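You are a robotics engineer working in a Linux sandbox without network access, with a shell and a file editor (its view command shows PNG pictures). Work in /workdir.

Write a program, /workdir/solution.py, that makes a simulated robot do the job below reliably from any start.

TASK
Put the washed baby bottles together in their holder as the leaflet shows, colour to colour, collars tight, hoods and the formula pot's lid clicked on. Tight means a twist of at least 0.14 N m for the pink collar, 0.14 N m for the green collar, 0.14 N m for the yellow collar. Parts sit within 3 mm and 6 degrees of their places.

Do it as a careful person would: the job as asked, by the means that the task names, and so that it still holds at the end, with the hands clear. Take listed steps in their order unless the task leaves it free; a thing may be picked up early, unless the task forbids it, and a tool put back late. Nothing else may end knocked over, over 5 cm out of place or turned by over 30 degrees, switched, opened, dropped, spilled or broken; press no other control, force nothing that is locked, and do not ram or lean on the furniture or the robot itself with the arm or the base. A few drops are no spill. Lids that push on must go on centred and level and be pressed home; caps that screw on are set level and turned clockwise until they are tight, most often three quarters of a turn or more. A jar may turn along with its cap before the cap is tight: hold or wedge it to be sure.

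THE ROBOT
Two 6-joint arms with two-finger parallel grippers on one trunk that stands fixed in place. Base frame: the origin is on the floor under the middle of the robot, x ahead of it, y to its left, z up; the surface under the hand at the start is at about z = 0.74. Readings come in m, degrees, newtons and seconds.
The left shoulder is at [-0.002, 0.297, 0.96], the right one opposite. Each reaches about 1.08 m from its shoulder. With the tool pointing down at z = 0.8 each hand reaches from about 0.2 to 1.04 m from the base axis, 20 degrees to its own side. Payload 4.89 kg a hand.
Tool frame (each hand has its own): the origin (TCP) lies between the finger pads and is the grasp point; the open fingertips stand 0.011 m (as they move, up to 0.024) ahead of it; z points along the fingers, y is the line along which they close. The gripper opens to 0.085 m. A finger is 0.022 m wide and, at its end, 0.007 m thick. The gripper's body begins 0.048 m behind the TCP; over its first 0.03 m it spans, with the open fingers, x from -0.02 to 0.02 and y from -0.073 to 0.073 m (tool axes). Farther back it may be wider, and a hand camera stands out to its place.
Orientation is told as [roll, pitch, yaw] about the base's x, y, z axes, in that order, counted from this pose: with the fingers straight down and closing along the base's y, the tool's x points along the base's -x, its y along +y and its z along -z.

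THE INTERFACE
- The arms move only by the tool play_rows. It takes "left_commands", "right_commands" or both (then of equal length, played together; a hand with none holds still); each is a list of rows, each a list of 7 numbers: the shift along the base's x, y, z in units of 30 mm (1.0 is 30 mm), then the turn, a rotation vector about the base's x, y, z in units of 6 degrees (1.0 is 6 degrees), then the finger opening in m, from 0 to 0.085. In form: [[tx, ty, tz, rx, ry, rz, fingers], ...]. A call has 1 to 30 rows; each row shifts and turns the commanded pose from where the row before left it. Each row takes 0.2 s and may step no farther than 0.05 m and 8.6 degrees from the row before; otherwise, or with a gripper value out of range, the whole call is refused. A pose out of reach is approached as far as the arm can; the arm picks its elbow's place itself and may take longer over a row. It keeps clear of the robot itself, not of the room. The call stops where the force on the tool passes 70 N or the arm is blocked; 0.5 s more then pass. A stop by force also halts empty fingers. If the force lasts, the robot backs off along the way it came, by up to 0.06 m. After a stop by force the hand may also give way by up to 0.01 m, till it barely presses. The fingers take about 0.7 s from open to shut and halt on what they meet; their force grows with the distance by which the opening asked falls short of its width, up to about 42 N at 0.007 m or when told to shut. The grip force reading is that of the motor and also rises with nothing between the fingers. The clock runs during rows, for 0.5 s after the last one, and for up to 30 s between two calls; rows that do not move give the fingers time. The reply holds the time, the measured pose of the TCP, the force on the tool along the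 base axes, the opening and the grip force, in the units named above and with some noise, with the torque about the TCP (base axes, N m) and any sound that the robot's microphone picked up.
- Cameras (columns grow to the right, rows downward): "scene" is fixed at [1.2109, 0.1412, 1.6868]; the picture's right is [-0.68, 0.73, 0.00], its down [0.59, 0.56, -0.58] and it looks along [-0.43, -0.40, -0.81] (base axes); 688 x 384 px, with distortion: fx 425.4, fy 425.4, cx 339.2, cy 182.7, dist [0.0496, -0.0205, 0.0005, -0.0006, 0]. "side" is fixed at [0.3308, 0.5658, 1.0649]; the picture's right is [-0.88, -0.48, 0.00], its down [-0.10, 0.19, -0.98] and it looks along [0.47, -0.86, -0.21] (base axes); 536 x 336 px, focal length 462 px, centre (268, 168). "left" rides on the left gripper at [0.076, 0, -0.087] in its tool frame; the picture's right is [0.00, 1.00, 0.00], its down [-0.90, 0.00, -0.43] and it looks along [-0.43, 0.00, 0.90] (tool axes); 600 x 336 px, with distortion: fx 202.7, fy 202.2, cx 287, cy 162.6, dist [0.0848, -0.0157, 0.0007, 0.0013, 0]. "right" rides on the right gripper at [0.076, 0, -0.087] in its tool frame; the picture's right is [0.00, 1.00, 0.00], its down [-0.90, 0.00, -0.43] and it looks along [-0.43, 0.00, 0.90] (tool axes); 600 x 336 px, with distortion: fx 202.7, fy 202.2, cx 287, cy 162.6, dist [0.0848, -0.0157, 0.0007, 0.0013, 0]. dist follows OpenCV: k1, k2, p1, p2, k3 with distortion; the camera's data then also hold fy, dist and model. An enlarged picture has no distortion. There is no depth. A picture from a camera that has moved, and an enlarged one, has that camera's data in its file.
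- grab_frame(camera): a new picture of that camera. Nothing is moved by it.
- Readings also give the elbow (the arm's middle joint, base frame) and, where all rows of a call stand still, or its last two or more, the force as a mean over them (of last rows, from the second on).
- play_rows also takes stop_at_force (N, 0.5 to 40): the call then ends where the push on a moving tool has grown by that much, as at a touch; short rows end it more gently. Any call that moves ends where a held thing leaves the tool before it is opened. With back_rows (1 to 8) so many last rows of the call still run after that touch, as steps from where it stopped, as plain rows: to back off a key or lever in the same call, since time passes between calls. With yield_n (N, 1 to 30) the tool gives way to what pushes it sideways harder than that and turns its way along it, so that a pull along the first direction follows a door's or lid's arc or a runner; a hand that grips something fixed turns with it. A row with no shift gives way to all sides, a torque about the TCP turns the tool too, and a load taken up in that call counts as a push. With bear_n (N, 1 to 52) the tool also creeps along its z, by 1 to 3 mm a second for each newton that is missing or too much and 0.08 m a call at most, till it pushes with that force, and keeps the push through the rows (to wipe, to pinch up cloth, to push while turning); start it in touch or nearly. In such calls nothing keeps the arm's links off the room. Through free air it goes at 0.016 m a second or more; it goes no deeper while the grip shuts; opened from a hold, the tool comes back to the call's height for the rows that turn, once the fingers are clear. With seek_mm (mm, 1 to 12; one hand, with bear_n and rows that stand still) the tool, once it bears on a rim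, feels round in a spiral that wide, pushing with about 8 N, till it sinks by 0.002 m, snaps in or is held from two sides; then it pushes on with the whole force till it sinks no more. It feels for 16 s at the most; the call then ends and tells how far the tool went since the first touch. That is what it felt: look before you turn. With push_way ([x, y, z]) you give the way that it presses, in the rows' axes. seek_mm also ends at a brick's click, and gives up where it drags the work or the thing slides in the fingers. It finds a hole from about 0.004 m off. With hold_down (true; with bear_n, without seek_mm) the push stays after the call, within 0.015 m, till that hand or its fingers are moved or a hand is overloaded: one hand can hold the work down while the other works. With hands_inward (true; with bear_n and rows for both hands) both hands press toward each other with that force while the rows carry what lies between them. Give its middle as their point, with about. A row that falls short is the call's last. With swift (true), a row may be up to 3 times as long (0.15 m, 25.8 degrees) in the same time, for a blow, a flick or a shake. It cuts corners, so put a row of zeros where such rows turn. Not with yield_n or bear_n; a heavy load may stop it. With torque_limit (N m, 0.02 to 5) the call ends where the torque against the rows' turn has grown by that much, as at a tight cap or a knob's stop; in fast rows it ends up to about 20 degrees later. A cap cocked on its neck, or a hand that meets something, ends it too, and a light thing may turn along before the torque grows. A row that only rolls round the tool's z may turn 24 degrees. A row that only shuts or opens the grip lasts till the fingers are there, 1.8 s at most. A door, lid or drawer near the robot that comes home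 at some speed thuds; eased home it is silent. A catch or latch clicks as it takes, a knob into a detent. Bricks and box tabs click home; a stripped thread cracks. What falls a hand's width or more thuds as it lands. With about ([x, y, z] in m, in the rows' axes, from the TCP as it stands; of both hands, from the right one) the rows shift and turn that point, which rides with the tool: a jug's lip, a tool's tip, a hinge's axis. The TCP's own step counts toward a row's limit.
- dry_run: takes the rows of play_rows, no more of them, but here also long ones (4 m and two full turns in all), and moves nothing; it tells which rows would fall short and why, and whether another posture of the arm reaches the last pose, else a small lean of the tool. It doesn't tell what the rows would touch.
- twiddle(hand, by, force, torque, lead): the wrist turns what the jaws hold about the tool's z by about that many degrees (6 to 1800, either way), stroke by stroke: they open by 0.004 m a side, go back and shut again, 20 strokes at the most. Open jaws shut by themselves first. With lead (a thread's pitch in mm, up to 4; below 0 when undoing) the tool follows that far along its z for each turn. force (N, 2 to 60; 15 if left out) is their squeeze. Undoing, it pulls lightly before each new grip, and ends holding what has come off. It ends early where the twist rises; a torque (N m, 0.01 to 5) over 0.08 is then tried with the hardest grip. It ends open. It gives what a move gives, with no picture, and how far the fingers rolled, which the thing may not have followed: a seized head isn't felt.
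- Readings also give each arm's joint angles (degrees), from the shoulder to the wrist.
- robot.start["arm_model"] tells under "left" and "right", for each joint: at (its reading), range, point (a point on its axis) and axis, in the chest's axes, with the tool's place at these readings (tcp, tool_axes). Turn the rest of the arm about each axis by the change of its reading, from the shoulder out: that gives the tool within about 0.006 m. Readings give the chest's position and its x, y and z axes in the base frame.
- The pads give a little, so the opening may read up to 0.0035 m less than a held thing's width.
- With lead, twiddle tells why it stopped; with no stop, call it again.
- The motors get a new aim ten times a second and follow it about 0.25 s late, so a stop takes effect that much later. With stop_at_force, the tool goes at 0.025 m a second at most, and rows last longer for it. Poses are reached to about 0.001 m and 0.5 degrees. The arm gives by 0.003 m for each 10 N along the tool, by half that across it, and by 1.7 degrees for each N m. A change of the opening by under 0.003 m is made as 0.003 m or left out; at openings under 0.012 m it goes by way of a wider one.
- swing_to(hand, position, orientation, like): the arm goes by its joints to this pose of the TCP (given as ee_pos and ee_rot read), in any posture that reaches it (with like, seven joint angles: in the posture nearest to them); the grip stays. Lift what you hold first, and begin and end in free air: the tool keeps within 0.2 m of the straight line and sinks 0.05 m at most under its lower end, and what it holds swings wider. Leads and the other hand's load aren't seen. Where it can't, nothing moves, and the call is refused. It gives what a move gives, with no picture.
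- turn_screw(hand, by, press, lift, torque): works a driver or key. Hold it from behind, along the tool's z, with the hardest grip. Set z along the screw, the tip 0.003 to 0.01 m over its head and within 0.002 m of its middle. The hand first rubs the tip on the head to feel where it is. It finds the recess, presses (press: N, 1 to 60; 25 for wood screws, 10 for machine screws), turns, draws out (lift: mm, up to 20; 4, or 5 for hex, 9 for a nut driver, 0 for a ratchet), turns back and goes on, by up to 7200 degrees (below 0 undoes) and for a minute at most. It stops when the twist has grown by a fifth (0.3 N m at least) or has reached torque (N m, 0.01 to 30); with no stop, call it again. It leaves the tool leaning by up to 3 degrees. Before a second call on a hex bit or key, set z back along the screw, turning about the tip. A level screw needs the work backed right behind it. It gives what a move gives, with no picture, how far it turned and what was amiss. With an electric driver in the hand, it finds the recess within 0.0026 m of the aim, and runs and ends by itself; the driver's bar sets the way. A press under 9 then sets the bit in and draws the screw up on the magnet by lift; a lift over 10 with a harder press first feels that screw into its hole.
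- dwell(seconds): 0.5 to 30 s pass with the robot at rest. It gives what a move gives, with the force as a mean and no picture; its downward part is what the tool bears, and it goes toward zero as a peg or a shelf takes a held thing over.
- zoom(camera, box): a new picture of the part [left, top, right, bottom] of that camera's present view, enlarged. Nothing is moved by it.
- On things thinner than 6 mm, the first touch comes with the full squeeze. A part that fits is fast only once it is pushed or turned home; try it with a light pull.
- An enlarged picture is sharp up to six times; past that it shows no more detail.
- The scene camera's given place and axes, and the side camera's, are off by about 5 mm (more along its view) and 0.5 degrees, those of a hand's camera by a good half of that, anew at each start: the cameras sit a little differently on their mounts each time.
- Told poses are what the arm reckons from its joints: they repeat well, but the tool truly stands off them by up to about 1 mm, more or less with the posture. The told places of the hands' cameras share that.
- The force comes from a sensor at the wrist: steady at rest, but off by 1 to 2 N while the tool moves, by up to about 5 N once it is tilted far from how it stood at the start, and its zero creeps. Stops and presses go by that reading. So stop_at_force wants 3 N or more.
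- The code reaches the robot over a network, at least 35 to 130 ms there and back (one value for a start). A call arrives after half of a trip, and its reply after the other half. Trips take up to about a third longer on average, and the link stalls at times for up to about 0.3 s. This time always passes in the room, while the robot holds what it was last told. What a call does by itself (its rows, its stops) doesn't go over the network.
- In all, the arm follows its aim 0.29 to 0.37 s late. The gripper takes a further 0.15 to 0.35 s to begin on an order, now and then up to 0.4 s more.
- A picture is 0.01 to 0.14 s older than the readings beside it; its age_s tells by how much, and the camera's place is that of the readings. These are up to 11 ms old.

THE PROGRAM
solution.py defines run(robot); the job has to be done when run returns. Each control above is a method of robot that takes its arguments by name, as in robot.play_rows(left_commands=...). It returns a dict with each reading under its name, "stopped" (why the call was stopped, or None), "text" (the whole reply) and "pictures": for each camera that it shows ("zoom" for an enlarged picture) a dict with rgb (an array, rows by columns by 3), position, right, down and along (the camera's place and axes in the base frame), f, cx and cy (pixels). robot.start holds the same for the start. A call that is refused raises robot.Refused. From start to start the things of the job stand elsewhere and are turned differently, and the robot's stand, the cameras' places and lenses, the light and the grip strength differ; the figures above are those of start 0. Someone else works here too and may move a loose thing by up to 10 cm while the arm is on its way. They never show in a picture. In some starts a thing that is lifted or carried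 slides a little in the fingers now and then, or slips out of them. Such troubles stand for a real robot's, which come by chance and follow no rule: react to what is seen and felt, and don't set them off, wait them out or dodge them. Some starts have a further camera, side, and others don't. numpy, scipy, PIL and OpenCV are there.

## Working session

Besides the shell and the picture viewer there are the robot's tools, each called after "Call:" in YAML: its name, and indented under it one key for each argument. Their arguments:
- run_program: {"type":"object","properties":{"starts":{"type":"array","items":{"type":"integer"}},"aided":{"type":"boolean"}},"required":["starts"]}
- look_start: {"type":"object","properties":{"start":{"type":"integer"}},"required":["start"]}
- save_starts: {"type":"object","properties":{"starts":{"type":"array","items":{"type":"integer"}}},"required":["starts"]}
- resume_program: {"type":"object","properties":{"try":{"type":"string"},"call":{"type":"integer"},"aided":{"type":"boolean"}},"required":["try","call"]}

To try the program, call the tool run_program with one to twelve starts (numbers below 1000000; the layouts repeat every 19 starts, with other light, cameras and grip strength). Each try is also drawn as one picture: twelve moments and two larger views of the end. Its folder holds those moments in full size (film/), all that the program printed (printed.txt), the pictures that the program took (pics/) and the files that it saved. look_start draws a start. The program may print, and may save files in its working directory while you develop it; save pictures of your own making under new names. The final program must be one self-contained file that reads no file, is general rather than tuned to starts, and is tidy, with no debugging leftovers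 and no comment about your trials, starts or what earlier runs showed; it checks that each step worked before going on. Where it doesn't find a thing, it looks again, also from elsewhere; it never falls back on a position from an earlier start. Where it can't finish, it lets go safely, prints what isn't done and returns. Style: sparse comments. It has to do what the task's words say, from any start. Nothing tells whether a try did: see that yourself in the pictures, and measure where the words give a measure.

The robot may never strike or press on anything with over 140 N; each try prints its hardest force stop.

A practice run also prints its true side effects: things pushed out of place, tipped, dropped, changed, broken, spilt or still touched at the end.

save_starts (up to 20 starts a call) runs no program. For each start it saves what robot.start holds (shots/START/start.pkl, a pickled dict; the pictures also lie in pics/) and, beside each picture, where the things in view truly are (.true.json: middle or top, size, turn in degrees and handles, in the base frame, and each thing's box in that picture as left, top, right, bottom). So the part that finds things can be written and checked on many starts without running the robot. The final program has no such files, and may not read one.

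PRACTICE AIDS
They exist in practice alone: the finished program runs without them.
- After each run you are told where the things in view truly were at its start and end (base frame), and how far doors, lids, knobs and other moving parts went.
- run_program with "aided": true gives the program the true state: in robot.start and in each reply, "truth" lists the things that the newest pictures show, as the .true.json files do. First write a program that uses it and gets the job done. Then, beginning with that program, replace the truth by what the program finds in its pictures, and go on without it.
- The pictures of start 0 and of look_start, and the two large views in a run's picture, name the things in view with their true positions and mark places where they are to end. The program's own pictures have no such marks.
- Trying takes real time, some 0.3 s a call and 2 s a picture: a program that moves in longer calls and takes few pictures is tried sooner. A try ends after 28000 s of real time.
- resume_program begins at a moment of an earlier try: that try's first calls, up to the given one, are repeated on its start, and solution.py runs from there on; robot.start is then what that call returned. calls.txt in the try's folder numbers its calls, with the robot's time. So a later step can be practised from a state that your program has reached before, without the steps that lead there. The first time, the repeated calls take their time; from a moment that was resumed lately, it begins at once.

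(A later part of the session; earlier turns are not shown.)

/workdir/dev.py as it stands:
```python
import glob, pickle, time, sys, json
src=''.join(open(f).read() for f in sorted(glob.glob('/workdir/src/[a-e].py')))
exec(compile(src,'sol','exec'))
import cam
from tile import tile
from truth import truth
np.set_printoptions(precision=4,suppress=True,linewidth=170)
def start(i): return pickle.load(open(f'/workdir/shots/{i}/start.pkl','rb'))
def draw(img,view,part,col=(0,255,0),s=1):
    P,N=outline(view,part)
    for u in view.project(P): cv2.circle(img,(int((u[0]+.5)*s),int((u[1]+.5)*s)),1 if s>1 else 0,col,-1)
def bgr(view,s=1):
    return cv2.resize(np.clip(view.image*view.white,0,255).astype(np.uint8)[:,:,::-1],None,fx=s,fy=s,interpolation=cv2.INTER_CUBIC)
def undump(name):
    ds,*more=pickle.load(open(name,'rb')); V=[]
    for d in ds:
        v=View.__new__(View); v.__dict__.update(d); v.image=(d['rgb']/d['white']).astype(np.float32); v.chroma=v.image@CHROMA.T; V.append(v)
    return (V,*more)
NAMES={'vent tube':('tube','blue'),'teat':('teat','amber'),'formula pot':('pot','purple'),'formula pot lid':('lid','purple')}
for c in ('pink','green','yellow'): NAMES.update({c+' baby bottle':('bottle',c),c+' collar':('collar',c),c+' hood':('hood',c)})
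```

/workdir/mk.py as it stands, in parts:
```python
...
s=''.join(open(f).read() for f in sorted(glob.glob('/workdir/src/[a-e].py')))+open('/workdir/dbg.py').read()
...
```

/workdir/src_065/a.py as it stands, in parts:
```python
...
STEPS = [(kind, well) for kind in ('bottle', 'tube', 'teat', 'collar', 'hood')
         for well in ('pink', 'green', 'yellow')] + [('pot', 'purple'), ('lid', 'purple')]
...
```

View /workdir/runs/066_start143/film.png

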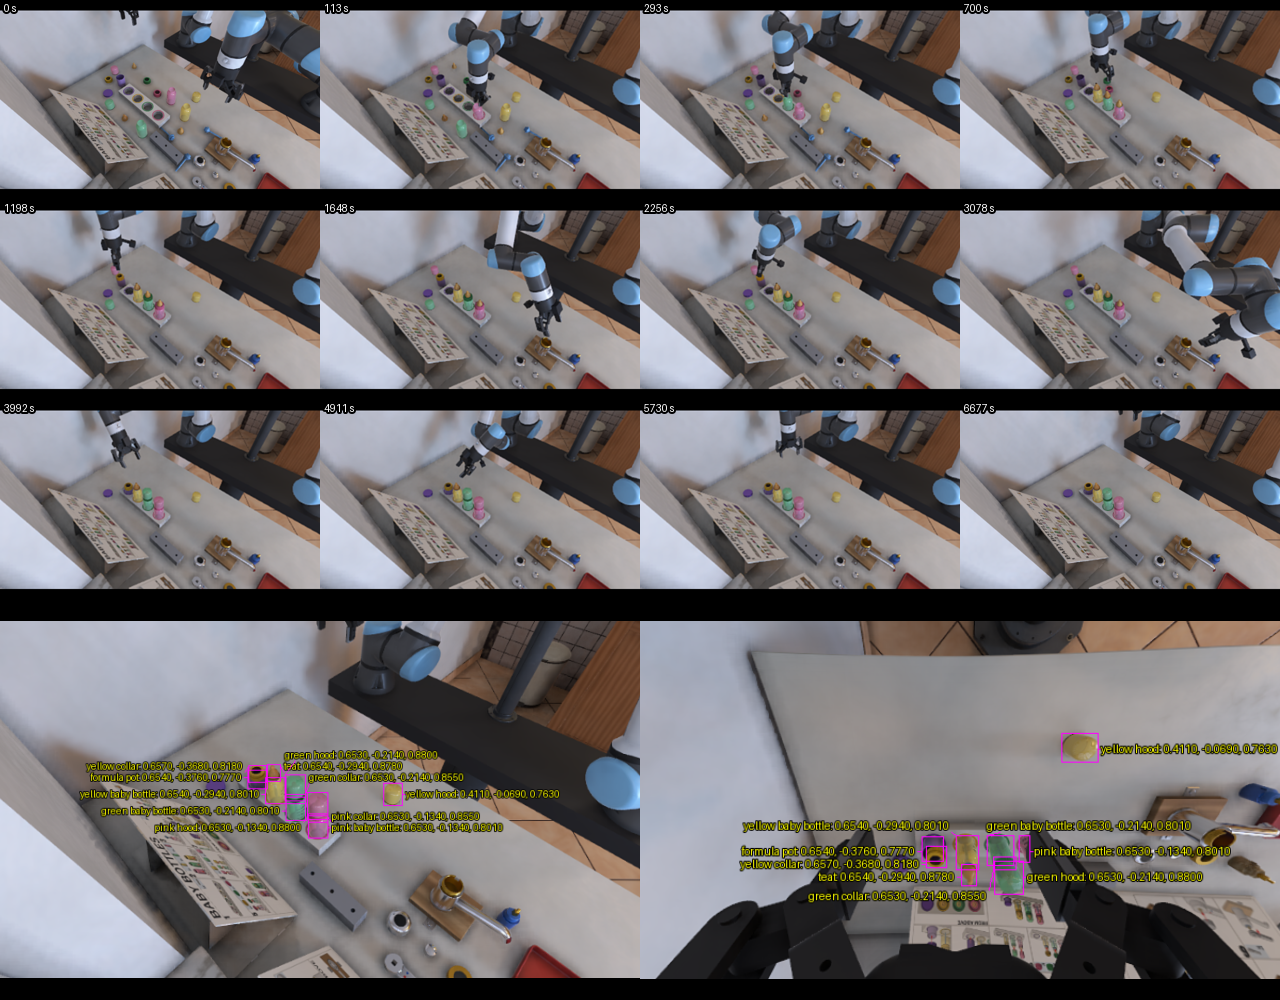

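```bash
cd /workdir; ls runs/066_start143 runs/066_start143/film; grep -n -i "left the tool\|thud" runs/066_start143/calls.txt | head; sed -n 1,5p runs/066_start143/calls.txt; ls runs/066_start143/pics | wc -l; ls runs/066_start143/pics | head -5; cat t29.py; cat mk.py
```

```text
runs/066_start143:
calls.txt
film
film.png
pics
printed.txt
solution.py

runs/066_start143/film:
00_0s.png
01_113s.png
02_293s.png
03_700s.png
04_1198s.png
05_1648s.png
06_2256s.png
07_3078s.png
08_3992s.png
09_4911s.png
10_5730s.png
11_6677s.png
1 5.4 s play_rows
2 8.3 s play_rows
3 8.4 s grab_frame
4 11.9 s play_rows
5 12.0 s grab_frame
2388
000_left.json
000_left.png
000_right.json
000_right.png
000_scene.json
from dev import *
def state(run,c):
    S=sorted(int(f.split('/s')[-1][:-4]) for f in glob.glob(f'runs/{run}/s[0-9]*.pkl'))
    d=pickle.load(open(f'runs/{run}/s{max(s for s in S if s<=c)}.pkl','rb'))
    w=World(d['holder']); w.room,w.rack,w.furniture=d['room'],d['rack'],d['furniture']; w.loose=[Part(*p) for p in d['loose']]; w.fitted={k:Part(*p) for k,p in d['fitted'].items()}
    return w
if __name__=='__main__':
    w=state(sys.argv[1],int(sys.argv[2])); print([(p.kind,p.colour,p.middle.round(3)) for p in w.loose])
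    V,T,held,tr=undump(f'runs/{sys.argv[1]}/v{sys.argv[3]}.pkl')
    print([(p.kind,p.colour,p.middle.round(3),round(float(p.certainty),2)) for p in w.observe(V)])
    print([(p.kind,p.colour,w.support(V,p)[0],match(V[0],p)[:2],w.in_sight(V[0].eye,p.middle)) for p in w.loose], w.room[:2,3])
"""mk.py [run call] [extra.py]: builds the dev solution.py"""
import sys, base64, glob
s=''.join(open(f).read() for f in sorted(glob.glob('/workdir/src/[a-e].py')))+open('/workdir/dbg.py').read()
a=sys.argv[1:]
if a and not a[0].endswith('.py'):
    s+=f"\n_STATE={base64.b64encode(open(f'{a[0]}/s{a[1]}.pkl','rb').read())!r}\n_CALL={a[1]}\nJob.prepare=_restore\n"; a=a[2:]
for f in a: s+='\n'+open(f).read()
compile(s,'s','exec'); open('/workdir/solution.py','w').write(s)
```

View /workdir/runs/066_start141/film.png

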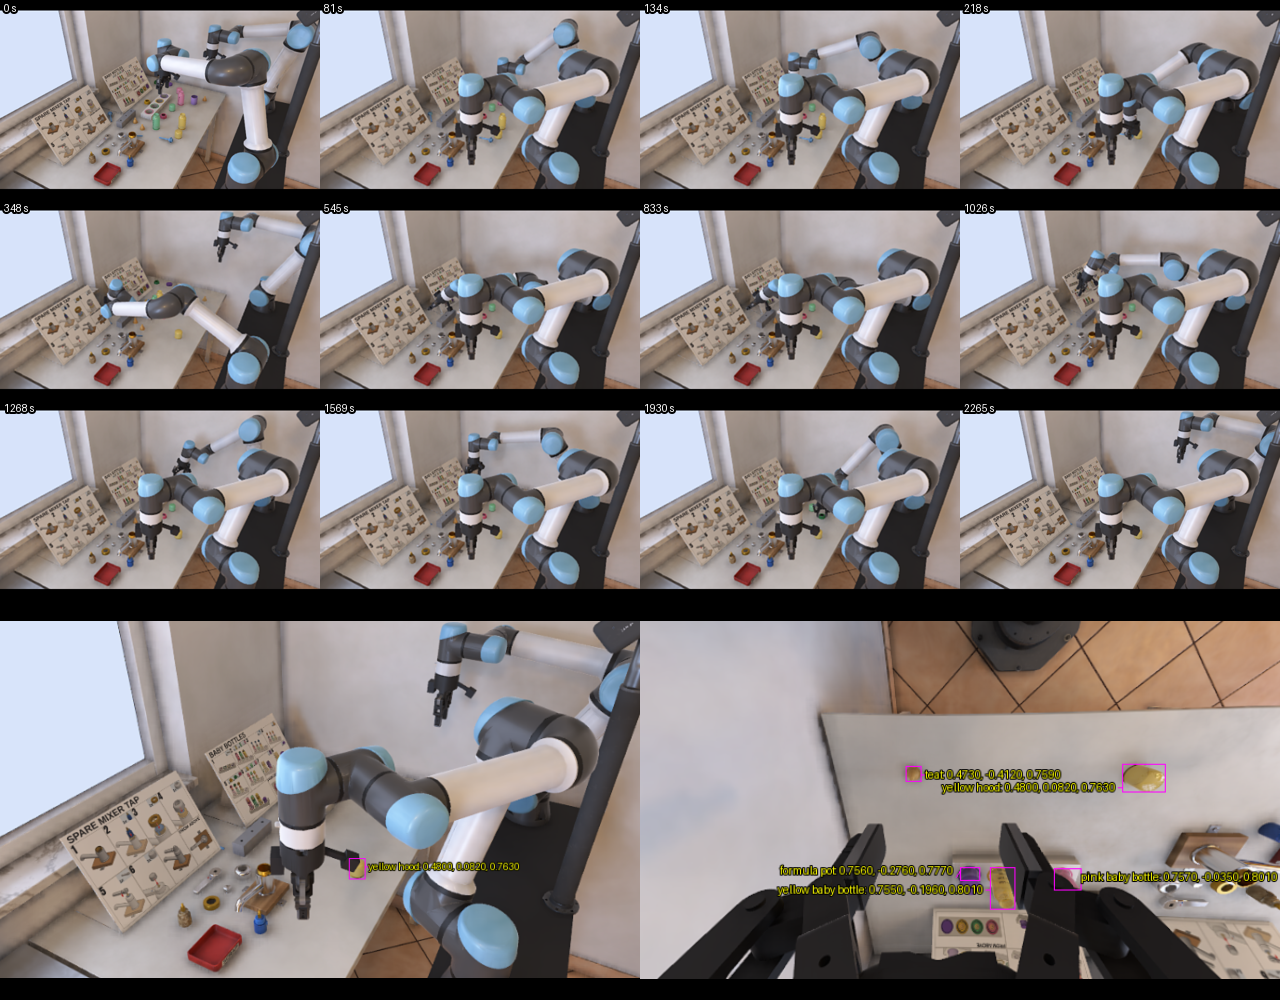

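```bash
cd /workdir && cat dbg.py; cat dev.py; sed -n 1,260p src/b.py
```

```text
import pickle as _pk, time as _t
_S = {'n': 0, 'truth': None, 'log': open('log.txt', 'w'), 'calls': 0, 'time': 0}
_NAMES = {'vent tube': ('tube', 'blue'), 'teat': ('teat', 'amber'), 'formula pot': ('pot', 'purple'), 'formula pot lid': ('lid', 'purple')}
for _c in ('pink', 'green', 'yellow'):
    _NAMES.update({_c + ' baby bottle': ('bottle', _c), _c + ' collar': ('collar', _c), _c + ' hood': ('hood', _c)})


def note(*a):
    def f(x):
        if isinstance(x, np.ndarray) and x.ndim:
            return '[' + ' '.join(f'{v:.3g}' if abs(v) >= 1 else f'{v:.3f}' for v in x.ravel()) + ']'
        return f'{float(x):.4g}' if isinstance(x, (float, np.floating, np.ndarray)) else str(x)
    print(f"{_S['calls']}/v{_S['n'] - 1}", *map(f, a), file=_S['log'], flush=True)


def versus(arm, part):
    T = _S['truth']
    if not T: return ''
    T = T['things'] if isinstance(T, dict) else T
    T = [t for t in T if _NAMES.get(t['name']) == (part.kind, part.colour)]
    if not T: return 'T?'
    key = 'centre' if 'centre' in T[0] else 'middle'
    t = min(T, key=lambda t: norm(np.array(t[key]) - part.middle))
    return 'err ' + str(np.round(1000 * (part.middle - np.array(t[key])), 1).tolist()) + f" tilt {np.degrees(part.tilt):.0f}/{t.get('tilt')}"


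class _Spy:
    def __init__(self, robot):
        self._r, self.start, self.Refused = robot, robot.start, robot.Refused
    def __getattr__(self, name):
        def call(**kw):
            _S['calls'] += 1
            r = getattr(self._r, name)(**kw)
            if r.get('truth'): _S['truth'] = r['truth']
            odd = [l for l in r['text'].splitlines() if l.startswith('heard') or 'reach' in l or 'other arm' in l]
            if odd or (r.get('stopped') and not kw.get('stop_at_force') and not kw.get('seek_mm')): note('   !', r.get('stopped'), *[l[:110] for l in odd])
            return r
        return call


_look = Arm.look
def _look_saved(self, *a, **k):
    v = _look(self, *a, **k)
    d = {k: x for k, x in v.__dict__.items() if k not in ('image', 'chroma')}
    d['rgb'] = np.round(v.image * v.white).astype(np.uint8)
    _pk.dump(([d], self.pose, self.held and (self.held.kind, self.held.colour, self.held.foot, self.held.axis), _S['truth']), open(f"v{_S['n']}.pkl", 'wb'))
    _S['n'] += 1
    return v
Arm.look = _look_saved
_run = run
def run(robot):
    _run(_Spy(robot))


def checkpoint(job):
    w = job.world
    P = lambda p: (p.kind, p.colour, p.foot, p.axis)
    _pk.dump(dict(holder=w.holder, room=w.room, rack=w.rack, furniture=w.furniture, loose=[P(p) for p in w.loose],
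                  fitted={k: P(p) for k, p in w.fitted.items()}, active=job.active.hand, done=job.done,
                  arms={h: (a.mount, a.white, a.opening) for h, a in job.arms.items()}), open(f"s{_S['calls']}.pkl", 'wb'))


def _restore(job):
    import base64
    d = _pk.loads(base64.b64decode(_STATE))
    w = job.world = World(d['holder'])
    w.room, w.rack, w.furniture = d['room'], d['rack'], d['furniture']
    w.loose = [Part(*p) for p in d['loose']]; w.fitted = {k: Part(*p) for k, p in d['fitted'].items()}
    job.planner = Planner(w, lambda hand: job.arms[hand].joints); job.active = job.arms[d['active']]
    for h, a in job.arms.items(): a.mount, a.white, a.opening = d['arms'][h]
    for a in job.arms.values(): a.calibrated = not np.allclose(a.mount, np.eye(4))
    job.done = d.get('done', set(w.fitted))
    _S['calls'] = _CALL
import glob, pickle, time, sys, json
src=''.join(open(f).read() for f in sorted(glob.glob('/workdir/src/[a-e].py')))
exec(compile(src,'sol','exec'))
import cam
from tile import tile
from truth import truth
np.set_printoptions(precision=4,suppress=True,linewidth=170)
def start(i): return pickle.load(open(f'/workdir/shots/{i}/start.pkl','rb'))
def draw(img,view,part,col=(0,255,0),s=1):
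    P,N=outline(view,part)
    for u in view.project(P): cv2.circle(img,(int((u[0]+.5)*s),int((u[1]+.5)*s)),1 if s>1 else 0,col,-1)
def bgr(view,s=1):
    return cv2.resize(np.clip(view.image*view.white,0,255).astype(np.uint8)[:,:,::-1],None,fx=s,fy=s,interpolation=cv2.INTER_CUBIC)
def undump(name):
    ds,*more=pickle.load(open(name,'rb')); V=[]
    for d in ds:
        v=View.__new__(View); v.__dict__.update(d); v.image=(d['rgb']/d['white']).astype(np.float32); v.chroma=v.image@CHROMA.T; V.append(v)
    return (V,*more)
NAMES={'vent tube':('tube','blue'),'teat':('teat','amber'),'formula pot':('pot','purple'),'formula pot lid':('lid','purple')}
for c in ('pink','green','yellow'): NAMES.update({c+' baby bottle':('bottle',c),c+' collar':('collar',c),c+' hood':('hood',c)})


# ---------------------------------------------------------------- seeing

CHROMA = np.array([[0.866, -0.866, 0], [0.5, 0.5, -1]], np.float32)
# Hue, its spread and the least saturation, once the table is taken as white.
COLOURS = {'pink': (1, 36, 0.14), 'amber': (66, 22, 0.27), 'yellow': (80, 15, 0.27), 'green': (171, 42, 0.14),
           'blue': (242, 20, 0.25), 'purple': (286, 22, 0.2)}
# Collars are deeper in colour than this, the other parts of their colour paler.
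DEEP = {'pink': 0.335, 'green': 0.35, 'yellow': 0.515, 'amber': 0.52}
# The hue that parts amber from yellow.
AMBER_LIMIT = 70.5
# Radii between which the closed end of a part is flat.
FACES = {'collar': (0.0152, 0.019), 'lid': (0.004, 0.0235), 'pot': (0.008, 0.0228)}


class View:
    def __init__(self, picture, mount=np.eye(4), white=None):
        rgb = np.asarray(picture['rgb'], np.float32)
        self.size = np.array(rgb.shape[1::-1])
        u, _, v = np.linalg.svd(np.array([picture['right'], picture['down'], picture['along']], float).T)
        self.told = pose(picture['position'], u @ v)
        self.focal = np.array([picture['f'], picture.get('fy', picture['f'])], float)
        self.centre = np.array([picture['cx'], picture['cy']], float)
        self.lens = np.array(picture.get('dist', np.zeros(5)), float)
        self.open = np.ones(rgb.shape[:2], np.uint8)
        self.remount(mount)
        self.white = self.table_colour(rgb) if white is None else white
        self.image = rgb / self.white.astype(np.float32)
        self.chroma = self.image @ CHROMA.T

    def table_colour(self, rgb):
        x, y = np.meshgrid(np.arange(0.45, 0.8, 0.006), np.arange(-0.55, 0.2, 0.006))
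        points = np.c_[x.ravel(), y.ravel(), np.full(x.size, TABLE)]
        pixels = np.stack([self.sample(rgb[..., k], points) for k in range(3)], -1)
        pixels = pixels[pixels.min(1) > 0] if pixels.any() else rgb.reshape(-1, 3) + 1
        pixels = pixels[pixels.mean(1) >= 0.6 * np.percentile(pixels.mean(1), 80)]
        white = np.median(pixels, 0)
        for _ in range(3):
            off = norm((pixels / white) @ CHROMA.T)
            white = np.median(pixels[off <= np.percentile(off, 70)], 0)
        return white

    def remount(self, mount):
        T = self.told @ mount
        self.eye, self.axes = T[:3, 3], T[:3, :3]

    def project(self, points):
        c = (points - self.eye) @ self.axes
        x, y = (np.clip(c[..., k] / np.maximum(c[..., 2], 1e-3), -2.2, 2.2) for k in (0, 1))
        k1, k2, p1, p2 = self.lens[:4]
        r = np.minimum(x * x + y * y, 3.2)
        radial = 1 + k1 * r + k2 * r * r
        return np.stack([x * radial + 2 * p1 * x * y + p2 * (r + 2 * x * x),
                         y * radial + p1 * (r + 2 * y * y) + 2 * p2 * x * y], -1) * self.focal + self.centre

    def onto(self, pixel, height):
        flat = cv2.undistortPoints(((pixel - self.centre) / self.focal).reshape(1, 1, 2), np.eye(3), self.lens)
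        ray = self.axes @ np.append(flat.ravel(), 1)
        return self.eye + ray * (height - self.eye[2]) / min(ray[2], -1e-3)

    def sample(self, image, points):
        uv = self.project(points)
        return map_coordinates(image, [uv[..., 1], uv[..., 0]], order=1, cval=0)

    def pixel(self, point):
        return norm(point - self.eye) / self.focal[0]

    def cover(self, centres, radii):
        """Marks what the given spheres hide."""
        ring = np.array([[np.cos(a), np.sin(a), 0] for a in np.arange(12) * np.pi / 6]) @ self.axes.T
        for centre, radius in zip(centres, radii):
            if (centre - self.eye) @ self.axes[:, 2] > 1.5 * radius:
                cv2.fillConvexPoly(self.open, self.project(centre + radius * ring).astype(np.int32), 0)

    def without(self, parts):
        """The same view, blind where these parts are."""
        view = copy(self)
        view.open = self.open * (1 - self.silhouette(parts))
        return view

    def silhouette(self, parts):
        mask = np.zeros_like(self.open)
        for part in parts:
            mask |= paint(project_circles(self, part), self.size)
        return cv2.dilate(mask, np.ones((5, 5)))

    def tint(self, colour):
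        hue = np.radians(COLOURS[colour][0])
        return self.chroma @ np.float32([np.cos(hue), np.sin(hue)]), self.chroma @ np.float32([-np.sin(hue), np.cos(hue)])

    def segment(self):
        chroma = cv2.GaussianBlur(self.chroma, (0, 0), 0.7)
        self.hue, strength = np.degrees(np.arctan2(chroma[..., 1], chroma[..., 0])), norm(chroma)
        self.saturation = strength / (cv2.GaussianBlur(self.image.max(-1), (0, 0), 0.7) + 0.02)
        self.masks = {}
        for colour, (middle, spread, least) in COLOURS.items():
            mask = (np.abs((self.hue - middle + 180) % 360 - 180) < spread) & (self.saturation > least) & (strength > 0.06)
            self.masks[colour] = cv2.morphologyEx(mask.astype(np.uint8) * self.open, cv2.MORPH_CLOSE, np.ones((3, 3)))
        self.unexplained = self.open.copy()

    def filling(self, part):
        """The share of the part's silhouette that shows its colour."""
        self.segment()
        inside = paint(project_circles(self, part), self.size) * self.open
        return (inside * self.masks[part.colour]).sum() / (inside.sum() + 1)

    def hide(self, T, half, colours=COLOURS):
        """Behind a block nothing can be told, except where one of the colours shows in front of it."""
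        corners = apply(T, half * np.array([(x, y, z) for x in (-1, 1) for y in (-1, 0, 1) for z in (0, 1)]))
        if ((corners - self.eye) @ self.axes[:, 2]).min() > 0.02:
            block = cv2.fillConvexPoly(np.zeros_like(self.open), cv2.convexHull(self.project(corners).astype(np.int32)), 1)
            self.unexplained[block > sum(self.masks[colour] for colour in colours)] = 0

    def explain(self, parts):
        self.unexplained[self.silhouette(parts) > 0] = 0


def project_circles(view, part):
    a = np.arange(24) * np.pi / 12
    r, z = part.profile().T[:, :, None]
    return view.project(apply(part.frame, np.stack([r * np.cos(a), r * np.sin(a), z + 0 * a], -1)))


def paint(circles, size):
    mask = np.zeros(size[::-1], np.uint8)
    circles = (circles * 8).astype(np.int32)
    for a, b in zip(circles[:-1], circles[1:]):
        cv2.fillConvexPoly(mask, cv2.convexHull(np.r_[a, b]), 1, shift=3)
    return mask


def window(image, low, high, stride):
    out = np.zeros((high - low)[::-1] * stride, np.float32)
    low, high = low * stride, high * stride
    a, b = np.maximum(low, 0), np.minimum(high, image.shape[::-1])
    if (b > a).all():
        out[a[1] - low[1]:b[1] - low[1], a[0] - low[0]:b[0] - low[0]] = image[a[1]:b[1], a[0]:b[0]]
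    return np.ascontiguousarray(out[::stride, ::stride])


def match(view, part, search=2):
    """Slides the part's silhouette over its colour: the best score, the share in sight, the part moved there."""
    circles = project_circles(view, part)
    if (circles.max((0, 1)) < 0).any() or (circles.min((0, 1)) > view.size).any() or np.ptp(circles, axis=(0, 1)).max() > 400:
        return 0.0, 0.0, part
    stride = max(1, int(np.ptp(circles, axis=(0, 1)).min() / 18), search // 8)
    circles, search, cell = circles / stride, -(-search // stride), stride * view.pixel(part.middle)
    band = int(max(2, 0.005 / cell))
    low, high = circles.min((0, 1)).astype(int) - band - 1, circles.max((0, 1)).astype(int) + band + 2
    inner = paint(circles - low, high - low).astype(np.float32)
    outer = cv2.dilate(inner, cv2.getStructuringElement(cv2.MORPH_ELLIPSE, (2 * band + 1,) * 2)) - inner
    if part.kind in ('collar', 'bottle'):
        bore = circles[-1 if (view.eye - part.middle) @ part.axis > 0 else 0] - low
        cv2.fillConvexPoly(inner, np.round(bore.mean(0) + 0.75 * (bore - bore.mean(0))).astype(np.int32), 0)
    known = window(view.unexplained, low - search, high + search, stride)
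    colour = window(view.masks[part.colour], low - search, high + search, stride) * known
    filled, seen, spilt, around = (cv2.matchTemplate(image, template, cv2.TM_CCORR)
                                   for template in (inner, outer) for image in (colour, known))
    share = np.abs(seen) / max(inner.sum(), 1)
    score = filled / (seen + 1) - spilt / (around + 1)
    row, column = np.unravel_index(np.argmax(score * np.sqrt(share)), score.shape)
    shift, best = np.array([column, row]) - search, float(score[row, column])
    inside = inner * colour[row:row + inner.shape[0], column:column + inner.shape[1]] > 0
    if part.colour in DEEP and inside.any():
        depth, hue = (np.median(window(image, low + shift, high + shift, stride)[inside])
                      for image in (view.saturation, view.hue))
        best -= np.clip(5 * (depth - DEEP[part.colour]) * (-1 if part.kind == 'collar' else 1), 0, 0.3)
        best -= np.clip(0.08 * (hue - AMBER_LIMIT) * {'amber': 1, 'yellow': -1}.get(part.colour, 0), 0, 0.4)
    moved = view.onto(view.project(part.middle) + shift * stride, part.middle[2])
    return best, float(share[row, column]), part.copy(moved - part.middle)


def outline(view, part):
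    """Points on the part's outer silhouette, with their outward normals."""
    eye = (view.eye - part.foot) @ part.frame[:3, :3]
    profile = np.r_[[[0, part.hidden]], part.profile(), [[0, part.length]]]
    step = np.diff(profile, axis=0)
    normal = np.c_[step[:, 1], -step[:, 0]] / norm(step)[:, None]
    bearing = np.arctan2(eye[1], eye[0])
    facing = (profile[:-1, 0] * normal[:, 0] - normal[:, 1] * (eye[2] - profile[:-1, 1])) / \
        (normal[:, 0] * norm(eye[:2]) + 1e-12)
    half = np.arccos(np.clip(facing, -1, 1))
    points, normals = [], []
    for k, (r, z) in enumerate(profile[:-1]):
        if abs(facing[k]) < 1:
            n = int(norm(step[k]) / 0.0015) + 1
            side = profile[k] + np.outer((np.arange(n) + 0.5) / n, step[k])
            for a in (bearing - half[k], bearing + half[k]):
                spread = np.array([[np.cos(a), np.sin(a), 0], [0, 0, 1]])
                points.append(side @ spread)
                normals.append(np.tile(normal[k] @ spread, (n, 1)))
        if k > (part.hidden > 0) and step[k - 1, 0] * step[k, 1] > step[k - 1, 1] * step[k, 0]:
            a = np.linspace(-np.pi, np.pi, int(r * 4000), endpoint=False)
            a = a[(np.abs(a) < half[k]) != (np.abs(a) < half[k - 1])] + bearing
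            radial = np.c_[np.cos(a), np.sin(a), 0 * a]
            rim = r * radial + z * UP
            across = np.cross(np.cross(UP, radial), rim - eye)
            out, up = normal[k] + normal[k - 1]
            across *= np.sign((across * (out * radial + up * UP)).sum(1))[:, None]
            points.append(rim)
            normals.append(across / (norm(across)[:, None] + 1e-12))
    points, normals = apply(part.frame, np.concatenate(points)), np.concatenate(normals) @ part.frame[:3, :3].T
    free = (1 - paint(project_circles(view, part), view.size)) * view.open
    beside = view.sample(free, points + max(0.0012, 1.8 * view.pixel(part.middle)) * normals) > 0
    return points[beside], normals[beside]


def edges(view, part, reach):
    """Outline points, their normals, how far out the colour really ends there, and how many were tried."""
    points, normals = outline(view, part)
    step, flank = max(0.6 * view.pixel(part.middle), 0.0002), 3
    n = int(reach / step) + flank + 2
    t = np.arange(-n, n + 1) * step
    lines = points[:, None] + normals[:, None] * t[:, None]
    along, across = (view.sample(image, lines) for image in view.tint(part.colour))
    along = np.maximum(along, 0)
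    drop = (along[:, :-2] - along[:, 2:])[:, flank - 1:len(t) - flank - 1]
    first = np.argmax(drop * np.exp(-0.5 * (t[flank:-flank] / reach) ** 2), 1)
    row = np.arange(len(points))
    ramp = along[row[:, None], first[:, None] + np.arange(2 * flank + 1)]
    inside, outside = ramp[:, :1], ramp[:, -1:]
    level = np.clip((ramp - outside) / np.maximum(inside - outside, 1e-3), 0.25, 0.75) * 2 - 0.5
    offsets = t[first] + (level.sum(1) - 0.5) * step
    good = (inside[:, 0] > 0.1) & (outside[:, 0] < 0.45 * inside[:, 0])
    good &= np.abs(across[row, first]) < 0.6 * inside[:, 0]
    good &= view.sample(view.open, lines[row, first + 2 * flank]) > 0
    return points[good], normals[good], offsets[good], len(points)


def robust_step(J, offsets, scale, so_far, sigma):
    """Least squares that shrugs off strays and keeps the summed steps within about sigma."""
    J, x = J * sigma / scale, np.zeros(len(sigma))
    for _ in range(8):
        weight = 1 / (1 + (J @ x - offsets / scale) ** 2)
        x = np.linalg.solve((J.T * weight) @ J + np.eye(len(x)), (J.T * weight) @ offsets / scale - so_far / sigma)
    return x * sigma


def fit(views, part, sigma, axes=np.eye(3), pivot=0.0, reaches=(0.006, 0.004, 0.002, 0.0012)):
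    """Lays the part's outline on its edges, by shifts and turns along axes. Gives it and the share that fits."""
    part, sigma, total = part.copy(), np.append(np.maximum(sigma, 1e-6), 5e-5), np.zeros(7)
    for reach in reaches:
        found = [edges(view, part, reach) for view in views]
        points, normals, offsets = (np.concatenate([f[k] for f in found]) for k in range(3))
        if len(points) < 12:
            return part, 0.0
        centre = part.at(pivot)
        J = np.c_[normals @ axes, np.cross(points - centre, normals) @ axes, np.ones(len(points))]
        x = robust_step(J, offsets, reach / 4, total, sigma)
        total[:6] += x[:6]
        axis = turn(axes @ x[3:6]) @ part.axis
        part.move(centre + axes @ x[:3] - pivot * axis, axis)
    near = max(0.0006, 0.5 * views[0].pixel(part.middle))
    return part, (np.abs(J @ x - offsets) < near).sum() / sum(f[3] for f in found)


def stances(part):
    """A standing cap or cup looks much the same either way up."""
    return [part, part.flipped()] if abs(part.axis[2]) > 0.9 and part.kind in ('hood', *FACES) else [part]
```

```bash
cd /workdir && sed -n 260,420p src/b.py; cat x9.py; grep -h -l "take left tube" runs/0[3-6]*/log.txt | tr '\n' ' '
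```

```text
    return [part, part.flipped()] if abs(part.axis[2]) > 0.9 and part.kind in ('hood', *FACES) else [part]


def thickest(part):
    return 0.0815 if part.kind == 'tube' else part.length / 2


def perched(part):
    """Whether the part is raised or tilted by something that it rests on."""
    tilt = min([0, 180, LYING.get(part.kind, 90)] + [95] * (part.kind == 'tube'), key=lambda t: abs(t - np.degrees(part.tilt)))
    return abs(tilt - np.degrees(part.tilt)) > 8 or part.middle[2] > resting(part.kind, '', part.middle, tilt).middle[2] + 0.004


def fit_resting(views, part):
    pivot, reaches = thickest(part), (0.008, 0.005, 0.003, 0.002, 0.0012)
    if abs(part.axis[2]) < 0.9:
        if not perched(part):
            part = resting(part.kind, part.colour, part.middle, np.degrees(part.tilt), part.heading)
        return fit(views, part, [0.01, 0.01, 0.0005, 0, 0, 0.3], rot(2, part.heading), pivot, reaches)
    fits = [fit(views, way, [0.01, 0.01, 0, 0, 0, 0], pivot=pivot, reaches=reaches) for way in stances(part)]
    best, share = fits[-1] if fits[-1][1] > fits[0][1] + 0.15 else fits[0]
    return part.copy(best.middle - part.middle), share


AXES = np.array([rot(2, heading) @ rot(1, tilt) @ UP for tilt in np.radians(np.arange(0, 181, 15))
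                 for heading in np.linspace(0, 2 * np.pi, int(23 * np.sin(tilt)) + 1, endpoint=False)])


def coverage(view, parts, spot, points):
    """For each part, shifted from the spot to each point: the area of its colour covered, less the area missed."""
    stride = max(1, int(0.003 / view.pixel(spot)))
    signed = view.masks[parts[0].colour] * np.float32(2) - view.open
    shifts = np.round((view.project(points) - view.project(spot)) / stride).astype(int)
    least, most, areas = shifts.min(0), shifts.max(0), []
    for part in parts:
        circles = project_circles(view, part) / stride
        low, high = circles.min((0, 1)).astype(int) - 1, circles.max((0, 1)).astype(int) + 2
        template = paint(circles - low, high - low).astype(np.float32)
        covered = cv2.matchTemplate(window(signed, low + least, high + most, stride), template, cv2.TM_CCORR)
        areas.append(covered[tuple((shifts - least).T[::-1])])
    return np.array(areas) * (stride * view.pixel(spot)) ** 2


def fit_freely(views, kind, colour, spot):
    """The poses near the spot, at any height and tilt, that suit the views best, each with the share that fits."""
    pivot = thickest(Part(kind, colour, spot))
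    parts = [Part(kind, colour, spot - pivot * axis, axis) for axis in AXES]
    points = spot + 0.005 * np.mgrid[-6:7, -6:7, -8:9].reshape(3, -1).T
    areas = sum(coverage(view, parts, spot, points) for view in views)
    merit = areas.max(1)
    for _ in range(6):
        k = np.argmax(merit)
        merit[AXES @ AXES[k] > 0.9] = -1
        yield fit(views, parts[k].copy(points[np.argmax(areas[k])] - spot), [0.01] * 3 + [0.2] * 3, pivot=pivot,
                  reaches=(0.008, 0.006, 0.004, 0.003, 0.002, 0.0012))


def steepness(eye, part):
    return (eye - part.middle)[2] / norm(eye - part.middle)


def hollow(view, part):
    """Whether the end that a standing part turns up is its open one, which is unevenly lit."""
    a = np.arange(48) * np.pi / 24
    circles = np.linspace(*FACES[part.kind], 20)[:, None, None] * np.stack([np.cos(a), np.sin(a), 0 * a], -1)
    light = np.median(view.sample(view.image.max(-1), part.middle + UP * part.length / 2 + circles), 1)
    return light.min() < 0.75 * light.max()


def vent_hole(views, tube):
    """Where the dark hole in the top of an upright vent tube is; None if it does not show."""
    disc = np.mgrid[-0.006:0.006:25j, -0.006:0.006:25j, 0:0:1j].reshape(3, -1).T
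    disc = tube.at(tube.length) + disc[norm(disc) < 0.006]
    light = [view.sample(view.image.max(-1), disc) for view in views if view.sample(view.open, disc).all()]
    dark = sum(np.maximum(0.65 - layer / np.percentile(layer, 60), 0) for layer in light)
    return dark @ disc / dark.sum() if np.sum(dark) > 2 else None


def rings(holder):
    return [Part('ring', colour, apply(holder, np.array([[0, y, HOLDER[2]]]))[0]) for colour, y in WELLS.items()]


CELL = 0.0025
GRID = np.stack(np.meshgrid(np.arange(0.3, 1.15, CELL), np.arange(-0.75, 0.5, CELL), [TABLE], indexing='ij'), -1)[:, :, 0]
RADII = np.hypot(*np.mgrid[-17:18, -17:18]) * CELL


def contrast(layer, on, beside):
    return cv2.filter2D(layer, -1, (on / on.sum() - beside / beside.sum()).astype(np.float32))


def best_row(maps, places, widest):
    """The pose at which marks at these places along y show best in their maps, and how well (0 to 1)."""
    best = (None, -1.0)
    for yaw in np.radians(np.arange(-widest, widest + 1, 1.5)):
        score = np.mean([np.roll(layer, (round(d * np.sin(yaw) / CELL), round(-d * np.cos(yaw) / CELL)), (0, 1))
                         for layer, d in zip(maps, places)], 0)
        i = np.unravel_index(np.argmax(score), score.shape)
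        if score[i] > best[1]:
            best = (pose(GRID[i], rot(2, yaw)), score[i])
    return best


def spot_holder(views):
    on, beside = np.abs(RADII - 0.029) < 0.003, np.abs(np.abs(RADII - 0.029) - 0.009) < 0.003
    maps = []
    for colour in WELLS:
        tints = (view.tint(colour) for view in views)
        layers = [view.sample(np.clip((along - np.abs(across)) / 0.12, 0, 1), GRID + UP * HOLDER[2])
                  for view, (along, across) in zip(views, tints)]
        maps.append(np.max([contrast(layer, on, beside) for layer in layers], 0))
    return best_row(maps, WELLS.values(), 40)


def spot_rack(views):
    """Finds the tube rack by its three dark holes."""
    total, count = 0, 1
    for view in views:
        grey, seen = (view.sample(image, GRID + UP * RACK[2]) for image in (view.image.max(-1), view.open))
        seen = cv2.erode(seen, np.ones((11, 11)))
        spot = contrast(np.clip(1 - grey / 0.6, 0, 1), RADII < 0.003, np.abs(RADII - 0.01) < 0.003)
        total, count = total + seen * spot, count + seen
    return best_row([total / count] * 3, RACK_HOLES, 90)


def spot_leaflet(views, room, y0, y1):
    """How far behind the holder a leaflet stands: where the views agree best on its print."""
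    y, up = np.meshgrid(np.arange(y0 + 0.02, y1 - 0.02, 0.004), np.arange(0.03, 0.28, 0.004))
    face = np.c_[up.ravel() * np.sin(LEAFLET_LEAN), y.ravel(), up.ravel() * np.cos(LEAFLET_LEAN)]
    points = apply(room, face + LEAFLET_FEET[:, None, None] * [1, 0, 0])
    prints = []
    for view in views:
        fine, coarse = (cv2.GaussianBlur(view.image[..., 1], (0, 0), blur) for blur in (1, 6))
        prints.append(view.sample(np.clip(fine - coarse, -0.1, 0.1) * cv2.erode(view.open, np.ones((15, 15))), points))
    return LEAFLET_FEET[np.argmax((np.sum(prints, 0) ** 2 - np.sum(np.square(prints), 0)).sum(1))]


def fit_holder(views, holder, mount, find_holder=True, find_mount=False):
    """The holder's pose and the camera's mount from the holder's rings, and the share of the rings that fits."""
    sigma = np.r_[np.array([0.02, 0.02, 0.1]) * find_holder, np.repeat([0.003, 0.005], 3) * find_mount, 0.0003] + 1e-7
    total = np.zeros(10)
    for reach in (0.008, 0.006, 0.004, 0.002, 0.0015, 0.0012):
        J, offsets, tried = [], [], 1
        for view in views:
            for ring in rings(holder):
                points, normals, offset, count = edges(view, ring, reach)
                J.append(np.c_[normals[:, :2], np.cross(points - holder[:3, 3], normals)[:, 2], -normals @ view.axes,
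                               -np.cross(points - view.eye, normals) @ view.axes, np.ones(len(points))])
                offsets.append(offset)
                tried += count
        J, offsets = np.concatenate(J), np.concatenate(offsets)
        if len(J) < 30:
            return holder, mount, 0.0
        x = robust_step(J, offsets, reach / 4, total, sigma)
        total[:9] += x[:9]
        holder = pose(holder[:3, 3] + [x[0], x[1], 0], rot(2, x[2]) @ holder[:3, :3])
        mount = mount @ pose(x[3:6], turn(x[6:9]))
        for view in views:
            view.remount(mount)
    return holder, mount, (np.abs(J @ x - offsets) < 0.0007).sum() / tried
def _work(self):
    part = max(self.world.alike(('tube', 'blue')), key=lambda p: p.middle[0])
    replan = lambda p: self.planner.best([p], 'pink')
    try:
        self.take(self.approach(replan(part), replan)); self.set_down(); print('moved')
    except Trouble as t: print(t)
Job.work = _work
runs/030_start11/log.txt runs/030_start3/log.txt runs/030_start8/log.txt runs/031_start11/log.txt runs/031_start12/log.txt runs/031_start3/log.txt runs/033_start10/log.txt runs/033_start3/log.txt runs/033_start35/log.txt runs/033_start7/log.txt runs/055_start10/log.txt runs/055_start11/log.txt runs/055_start12/log.txt runs/055_start3/log.txt runs/055_start6/log.txt runs/055_start8/log.txt runs/056_start10/log.txt runs/056_start8/log.txt runs/057_start11/log.txt runs/057_start12/log.txt runs/057_start3/log.txt runs/057_start7/log.txt runs/058_start1014/log.txt runs/058_start26/log.txt runs/058_start45/log.txt runs/058_start64/log.txt runs/058_start7/log.txt runs/058_start83/log.txt runs/059_start1014/log.txt runs/059_start102/log.txt runs/059_start121/log.txt runs/059_start26/log.txt runs/059_start45/log.txt runs/059_start64/log.txt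 runs/059_start7/log.txt runs/059_start83/log.txt runs/060_start16/log.txt runs/064_start26/log.txt runs/064_start45/log.txt runs/064_start7/log.txt runs/064_start83/log.txt runs/065_start102/log.txt runs/065_start121/log.txt runs/065_start26/log.txt runs/065_start64/log.txt 
```

```bash
cd /workdir && cat > x11.py <<'E'
STEPS[:] = [s for s in STEPS if s[0] in ('bottle', 'tube')]
ATTEMPTS = 10
E
python mk.py x11.py
```

```text
(no output)
```

Call:
run_program:
  starts: [141,8,27,103]
  aided: true

```text
start 141: the program ran to its end; ended at 470 s after 230 calls; force stops 0; side effects: none; picture: runs/067_start141/film.png
truly, at the start (base frame, m): pink baby bottle middle [0.617, -0.274, 0.795], turned 156.0 degrees; vent tube middle [0.536, 0.15, 0.751], turned -91.0 degrees; teat middle [0.799, 0.082, 0.759], turned 149.0 degrees; green baby bottle middle [0.644, 0.071, 0.795], turned 153.0 degrees; vent tube middle [0.975, 0.121, 0.751], turned 44.0 degrees; teat middle [0.72, 0.121, 0.759], turned 166.0 degrees; yellow baby bottle middle [0.495, -0.008, 0.795], turned -72.0 degrees; vent tube middle [0.718, 0.212, 0.751], turned 130.0 degrees; teat middle [0.473, -0.412, 0.759], turned -63.0 degrees; formula pot middle [0.531, -0.329, 0.771], turned -138.0 degrees; pink collar middle [0.657, -0.061, 0.75], turned -108.0 degrees; pink hood middle [0.694, -0.427, 0.763], turned 127.0 degrees; green collar middle [0.939, -0.492, 0.75], turned 147.0 degrees; green hood middle [0.642, -0.174, 0.763], turned -153.0 degrees; yellow collar middle [0.85, -0.17, 0.75], turned 53.0 degrees; yellow hood middle [0.48, 0.082, 0.763], turned 79.0 degrees
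truly, at the end (base frame, m): pink baby bottle middle [0.757, -0.034, 0.801], turned 176.0 degrees; vent tube middle [0.757, -0.034, 0.822], turned -132.0 degrees; teat middle [0.799, 0.082, 0.759], turned 149.0 degrees; green baby bottle middle [0.757, -0.116, 0.801], turned 164.0 degrees; vent tube middle [0.978, 0.122, 0.751], turned 43.0 degrees; teat middle [0.72, 0.121, 0.759], turned 166.0 degrees; yellow baby bottle middle [0.757, -0.195, 0.801], turned -92.0 degrees; vent tube middle [0.59, -0.127, 0.751], turned 2.0 degrees; teat middle [0.473, -0.412, 0.759], turned -63.0 degrees; formula pot middle [0.531, -0.329, 0.771], turned -138.0 degrees; pink collar middle [0.657, -0.061, 0.75], turned -108.0 degrees; pink hood middle [0.694, -0.427, 0.763], turned 127.0 degrees; green collar middle [0.939, -0.492, 0.75], turned 147.0 degrees; green hood middle [0.642, -0.174, 0.763], turned -153.0 degrees; yellow collar middle [0.85, -0.17, 0.75], turned 53.0 degrees; yellow hood middle [0.515, 0.077, 0.763], turned 79.0 degrees
At the green well: the fingers met something.
At the green well: the fingers did not close on the part.
At the green well: the left arm did not get there: stopped in row 2 (left hand): the arm was blocked (forearm on something outside); the commanded pose is now the measured one.
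While putting that right: the left arm did not get there: stopped in row 2 (left hand): the arm was blocked (forearm on something outside); the commanded pose is now the measured one.
While putting that right: the left arm did not get there: stopped in row 2 (left hand): the arm was blocked (forearm on something outside); the commanded pose is now the measured one.
While putting that right: the left arm did not get there: stopped in row 2 (left hand): the arm was blocked (forearm on something outside); the commanded pose is now the measured one.
Stopping: a part cannot be put down.
Not done: tube in the green well, tube in the yellow well.

start 8: the program ran to its end; ended at 629 s after 302 calls; force stops 0; side effects: none; picture: runs/067_start8/film.png
truly, at the start (base frame, m): pink baby bottle middle [0.617, -0.274, 0.795], turned 156.0 degrees; vent tube middle [0.536, 0.15, 0.751], turned -91.0 degrees; teat middle [0.799, 0.082, 0.759], turned 149.0 degrees; green baby bottle middle [0.644, 0.071, 0.795], turned 153.0 degrees; vent tube middle [0.975, 0.121, 0.751], turned 44.0 degrees; teat middle [0.72, 0.121, 0.759], turned 166.0 degrees; yellow baby bottle middle [0.495, -0.008, 0.795], turned -72.0 degrees; vent tube middle [0.718, 0.212, 0.751], turned 130.0 degrees; teat middle [0.473, -0.412, 0.759], turned -63.0 degrees; formula pot middle [0.531, -0.329, 0.771], turned -138.0 degrees; pink collar middle [0.657, -0.061, 0.75], turned -108.0 degrees; pink hood middle [0.694, -0.427, 0.763], turned 127.0 degrees; green collar middle [0.939, -0.492, 0.75], turned 147.0 degrees; green hood middle [0.642, -0.174, 0.763], turned -153.0 degrees; yellow collar middle [0.85, -0.17, 0.75], turned 53.0 degrees; yellow hood middle [0.48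, 0.082, 0.763], turned 79.0 degrees
truly, at the end (base frame, m): pink baby bottle middle [0.757, -0.035, 0.801], turned 176.0 degrees; vent tube middle [0.757, -0.035, 0.822], turned -138.0 degrees; teat middle [0.799, 0.082, 0.759], turned 149.0 degrees; green baby bottle middle [0.758, -0.115, 0.801], turned 144.0 degrees; vent tube middle [0.758, -0.194, 0.822], turned -142.0 degrees; teat middle [0.72, 0.121, 0.759], turned 166.0 degrees; yellow baby bottle middle [0.758, -0.195, 0.801], turned -93.0 degrees; vent tube middle [0.757, -0.116, 0.822], turned -151.0 degrees; teat middle [0.473, -0.412, 0.759], turned -63.0 degrees; formula pot middle [0.531, -0.329, 0.771], turned -138.0 degrees; pink collar middle [0.657, -0.061, 0.75], turned -108.0 degrees; pink hood middle [0.694, -0.427, 0.763], turned 127.0 degrees; green collar middle [0.939, -0.492, 0.75], turned 147.0 degrees; green hood middle [0.656, -0.176, 0.763], turned -150.0 degrees; yellow collar middle [0.85, -0.17, 0.75], turned 53.0 degrees; yellow hood middle [0.495, 0.078, 0.763], turned 77.0 degrees
At the green well: the left arm did not get there: stopped in row 2 (left hand): the arm was blocked (forearm on something outside); the commanded pose is now the measured one.
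At the green well: the part slipped out of the fingers.
The bottles and the pot are put together.

start 27: the program ran to its end; ended at 577 s after 286 calls; force stops 0; side effects: none; picture: runs/067_start27/film.png
truly, at the start (base frame, m): pink baby bottle middle [0.617, -0.274, 0.795], turned 156.0 degrees; vent tube middle [0.536, 0.15, 0.751], turned -91.0 degrees; teat middle [0.799, 0.082, 0.759], turned 149.0 degrees; green baby bottle middle [0.644, 0.071, 0.795], turned 153.0 degrees; vent tube middle [0.975, 0.121, 0.751], turned 44.0 degrees; teat middle [0.72, 0.122, 0.759], turned 166.0 degrees; yellow baby bottle middle [0.495, -0.007, 0.795], turned -72.0 degrees; vent tube middle [0.718, 0.212, 0.751], turned 130.0 degrees; teat middle [0.473, -0.412, 0.759], turned -63.0 degrees; formula pot middle [0.531, -0.329, 0.771], turned -138.0 degrees; pink collar middle [0.657, -0.061, 0.75], turned -108.0 degrees; pink hood middle [0.695, -0.427, 0.763], turned 127.0 degrees; green collar middle [0.939, -0.492, 0.75], turned 147.0 degrees; green hood middle [0.642, -0.174, 0.763], turned -153.0 degrees; yellow collar middle [0.85, -0.17, 0.75], turned 53.0 degrees; yellow hood middle [0.48, 0.082, 0.763], turned 79.0 degrees
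truly, at the end (base frame, m): pink baby bottle middle [0.756, -0.035, 0.801], turned 175.0 degrees; vent tube middle [0.756, -0.035, 0.822], turned -130.0 degrees; teat middle [0.799, 0.082, 0.759], turned 149.0 degrees; green baby bottle middle [0.756, -0.114, 0.801], turned -177.0 degrees; vent tube middle [0.757, -0.194, 0.822], turned -165.0 degrees; teat middle [0.72, 0.122, 0.759], turned 166.0 degrees; yellow baby bottle middle [0.757, -0.195, 0.801], turned -93.0 degrees; vent tube middle [0.756, -0.114, 0.822], turned -154.0 degrees; teat middle [0.473, -0.412, 0.759], turned -63.0 degrees; formula pot middle [0.531, -0.329, 0.771], turned -138.0 degrees; pink collar middle [0.657, -0.061, 0.75], turned -108.0 degrees; pink hood middle [0.695, -0.427, 0.763], turned 127.0 degrees; green collar middle [0.939, -0.492, 0.75], turned 147.0 degrees; green hood middle [0.648, -0.177, 0.763], turned -153.0 degrees; yellow collar middle [0.85, -0.17, 0.75], turned 53.0 degrees; yellow hood middle [0.482, 0.08, 0.763], turned 77.0 degrees
At the yellow well: the part slipped out of the fingers.
The bottles and the pot are put together.

start 103: the program ran to its end; ended at 541 s after 260 calls; force stops 0; side effects: none; picture: runs/067_start103/film.png
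truly, at the start (base frame, m): pink baby bottle middle [0.617, -0.274, 0.795], turned 156.0 degrees; vent tube middle [0.536, 0.15, 0.751], turned -91.0 degrees; teat middle [0.799, 0.082, 0.759], turned 149.0 degrees; green baby bottle middle [0.644, 0.071, 0.795], turned 153.0 degrees; vent tube middle [0.975, 0.121, 0.751], turned 44.0 degrees; teat middle [0.72, 0.122, 0.759], turned 166.0 degrees; yellow baby bottle middle [0.495, -0.007, 0.795], turned -72.0 degrees; vent tube middle [0.718, 0.212, 0.751], turned 130.0 degrees; teat middle [0.473, -0.412, 0.759], turned -63.0 degrees; formula pot middle [0.531, -0.329, 0.771], turned -138.0 degrees; pink collar middle [0.657, -0.061, 0.75], turned -108.0 degrees; pink hood middle [0.695, -0.427, 0.763], turned 127.0 degrees; green collar middle [0.939, -0.492, 0.75], turned 147.0 degrees; green hood middle [0.642, -0.174, 0.763], turned -153.0 degrees; yellow collar middle [0.85, -0.17, 0.75], turned 53.0 degrees; yellow hood middle [0.48, 0.082, 0.763], turned 79.0 degrees
truly, at the end (base frame, m): pink baby bottle middle [0.757, -0.035, 0.801], turned 175.0 degrees; vent tube middle [0.757, -0.036, 0.822], turned -128.0 degrees; teat middle [0.799, 0.082, 0.759], turned 149.0 degrees; green baby bottle middle [0.757, -0.115, 0.801], turned 173.0 degrees; vent tube middle [0.757, -0.195, 0.822], turned -139.0 degrees; teat middle [0.72, 0.122, 0.759], turned 166.0 degrees; yellow baby bottle middle [0.757, -0.195, 0.801], turned -92.0 degrees; vent tube middle [0.757, -0.116, 0.822], turned -138.0 degrees; teat middle [0.473, -0.412, 0.759], turned -63.0 degrees; formula pot middle [0.531, -0.329, 0.771], turned -138.0 degrees; pink collar middle [0.657, -0.061, 0.75], turned -108.0 degrees; pink hood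 middle [0.695, -0.427, 0.763], turned 127.0 degrees; green collar middle [0.939, -0.492, 0.75], turned 147.0 degrees; green hood middle [0.646, -0.17, 0.763], turned -156.0 degrees; yellow collar middle [0.85, -0.17, 0.75], turned 53.0 degrees; yellow hood middle [0.483, 0.083, 0.763], turned 79.0 degrees
At the green well: the holder cannot be measured.
The bottles and the pot are put together.
```

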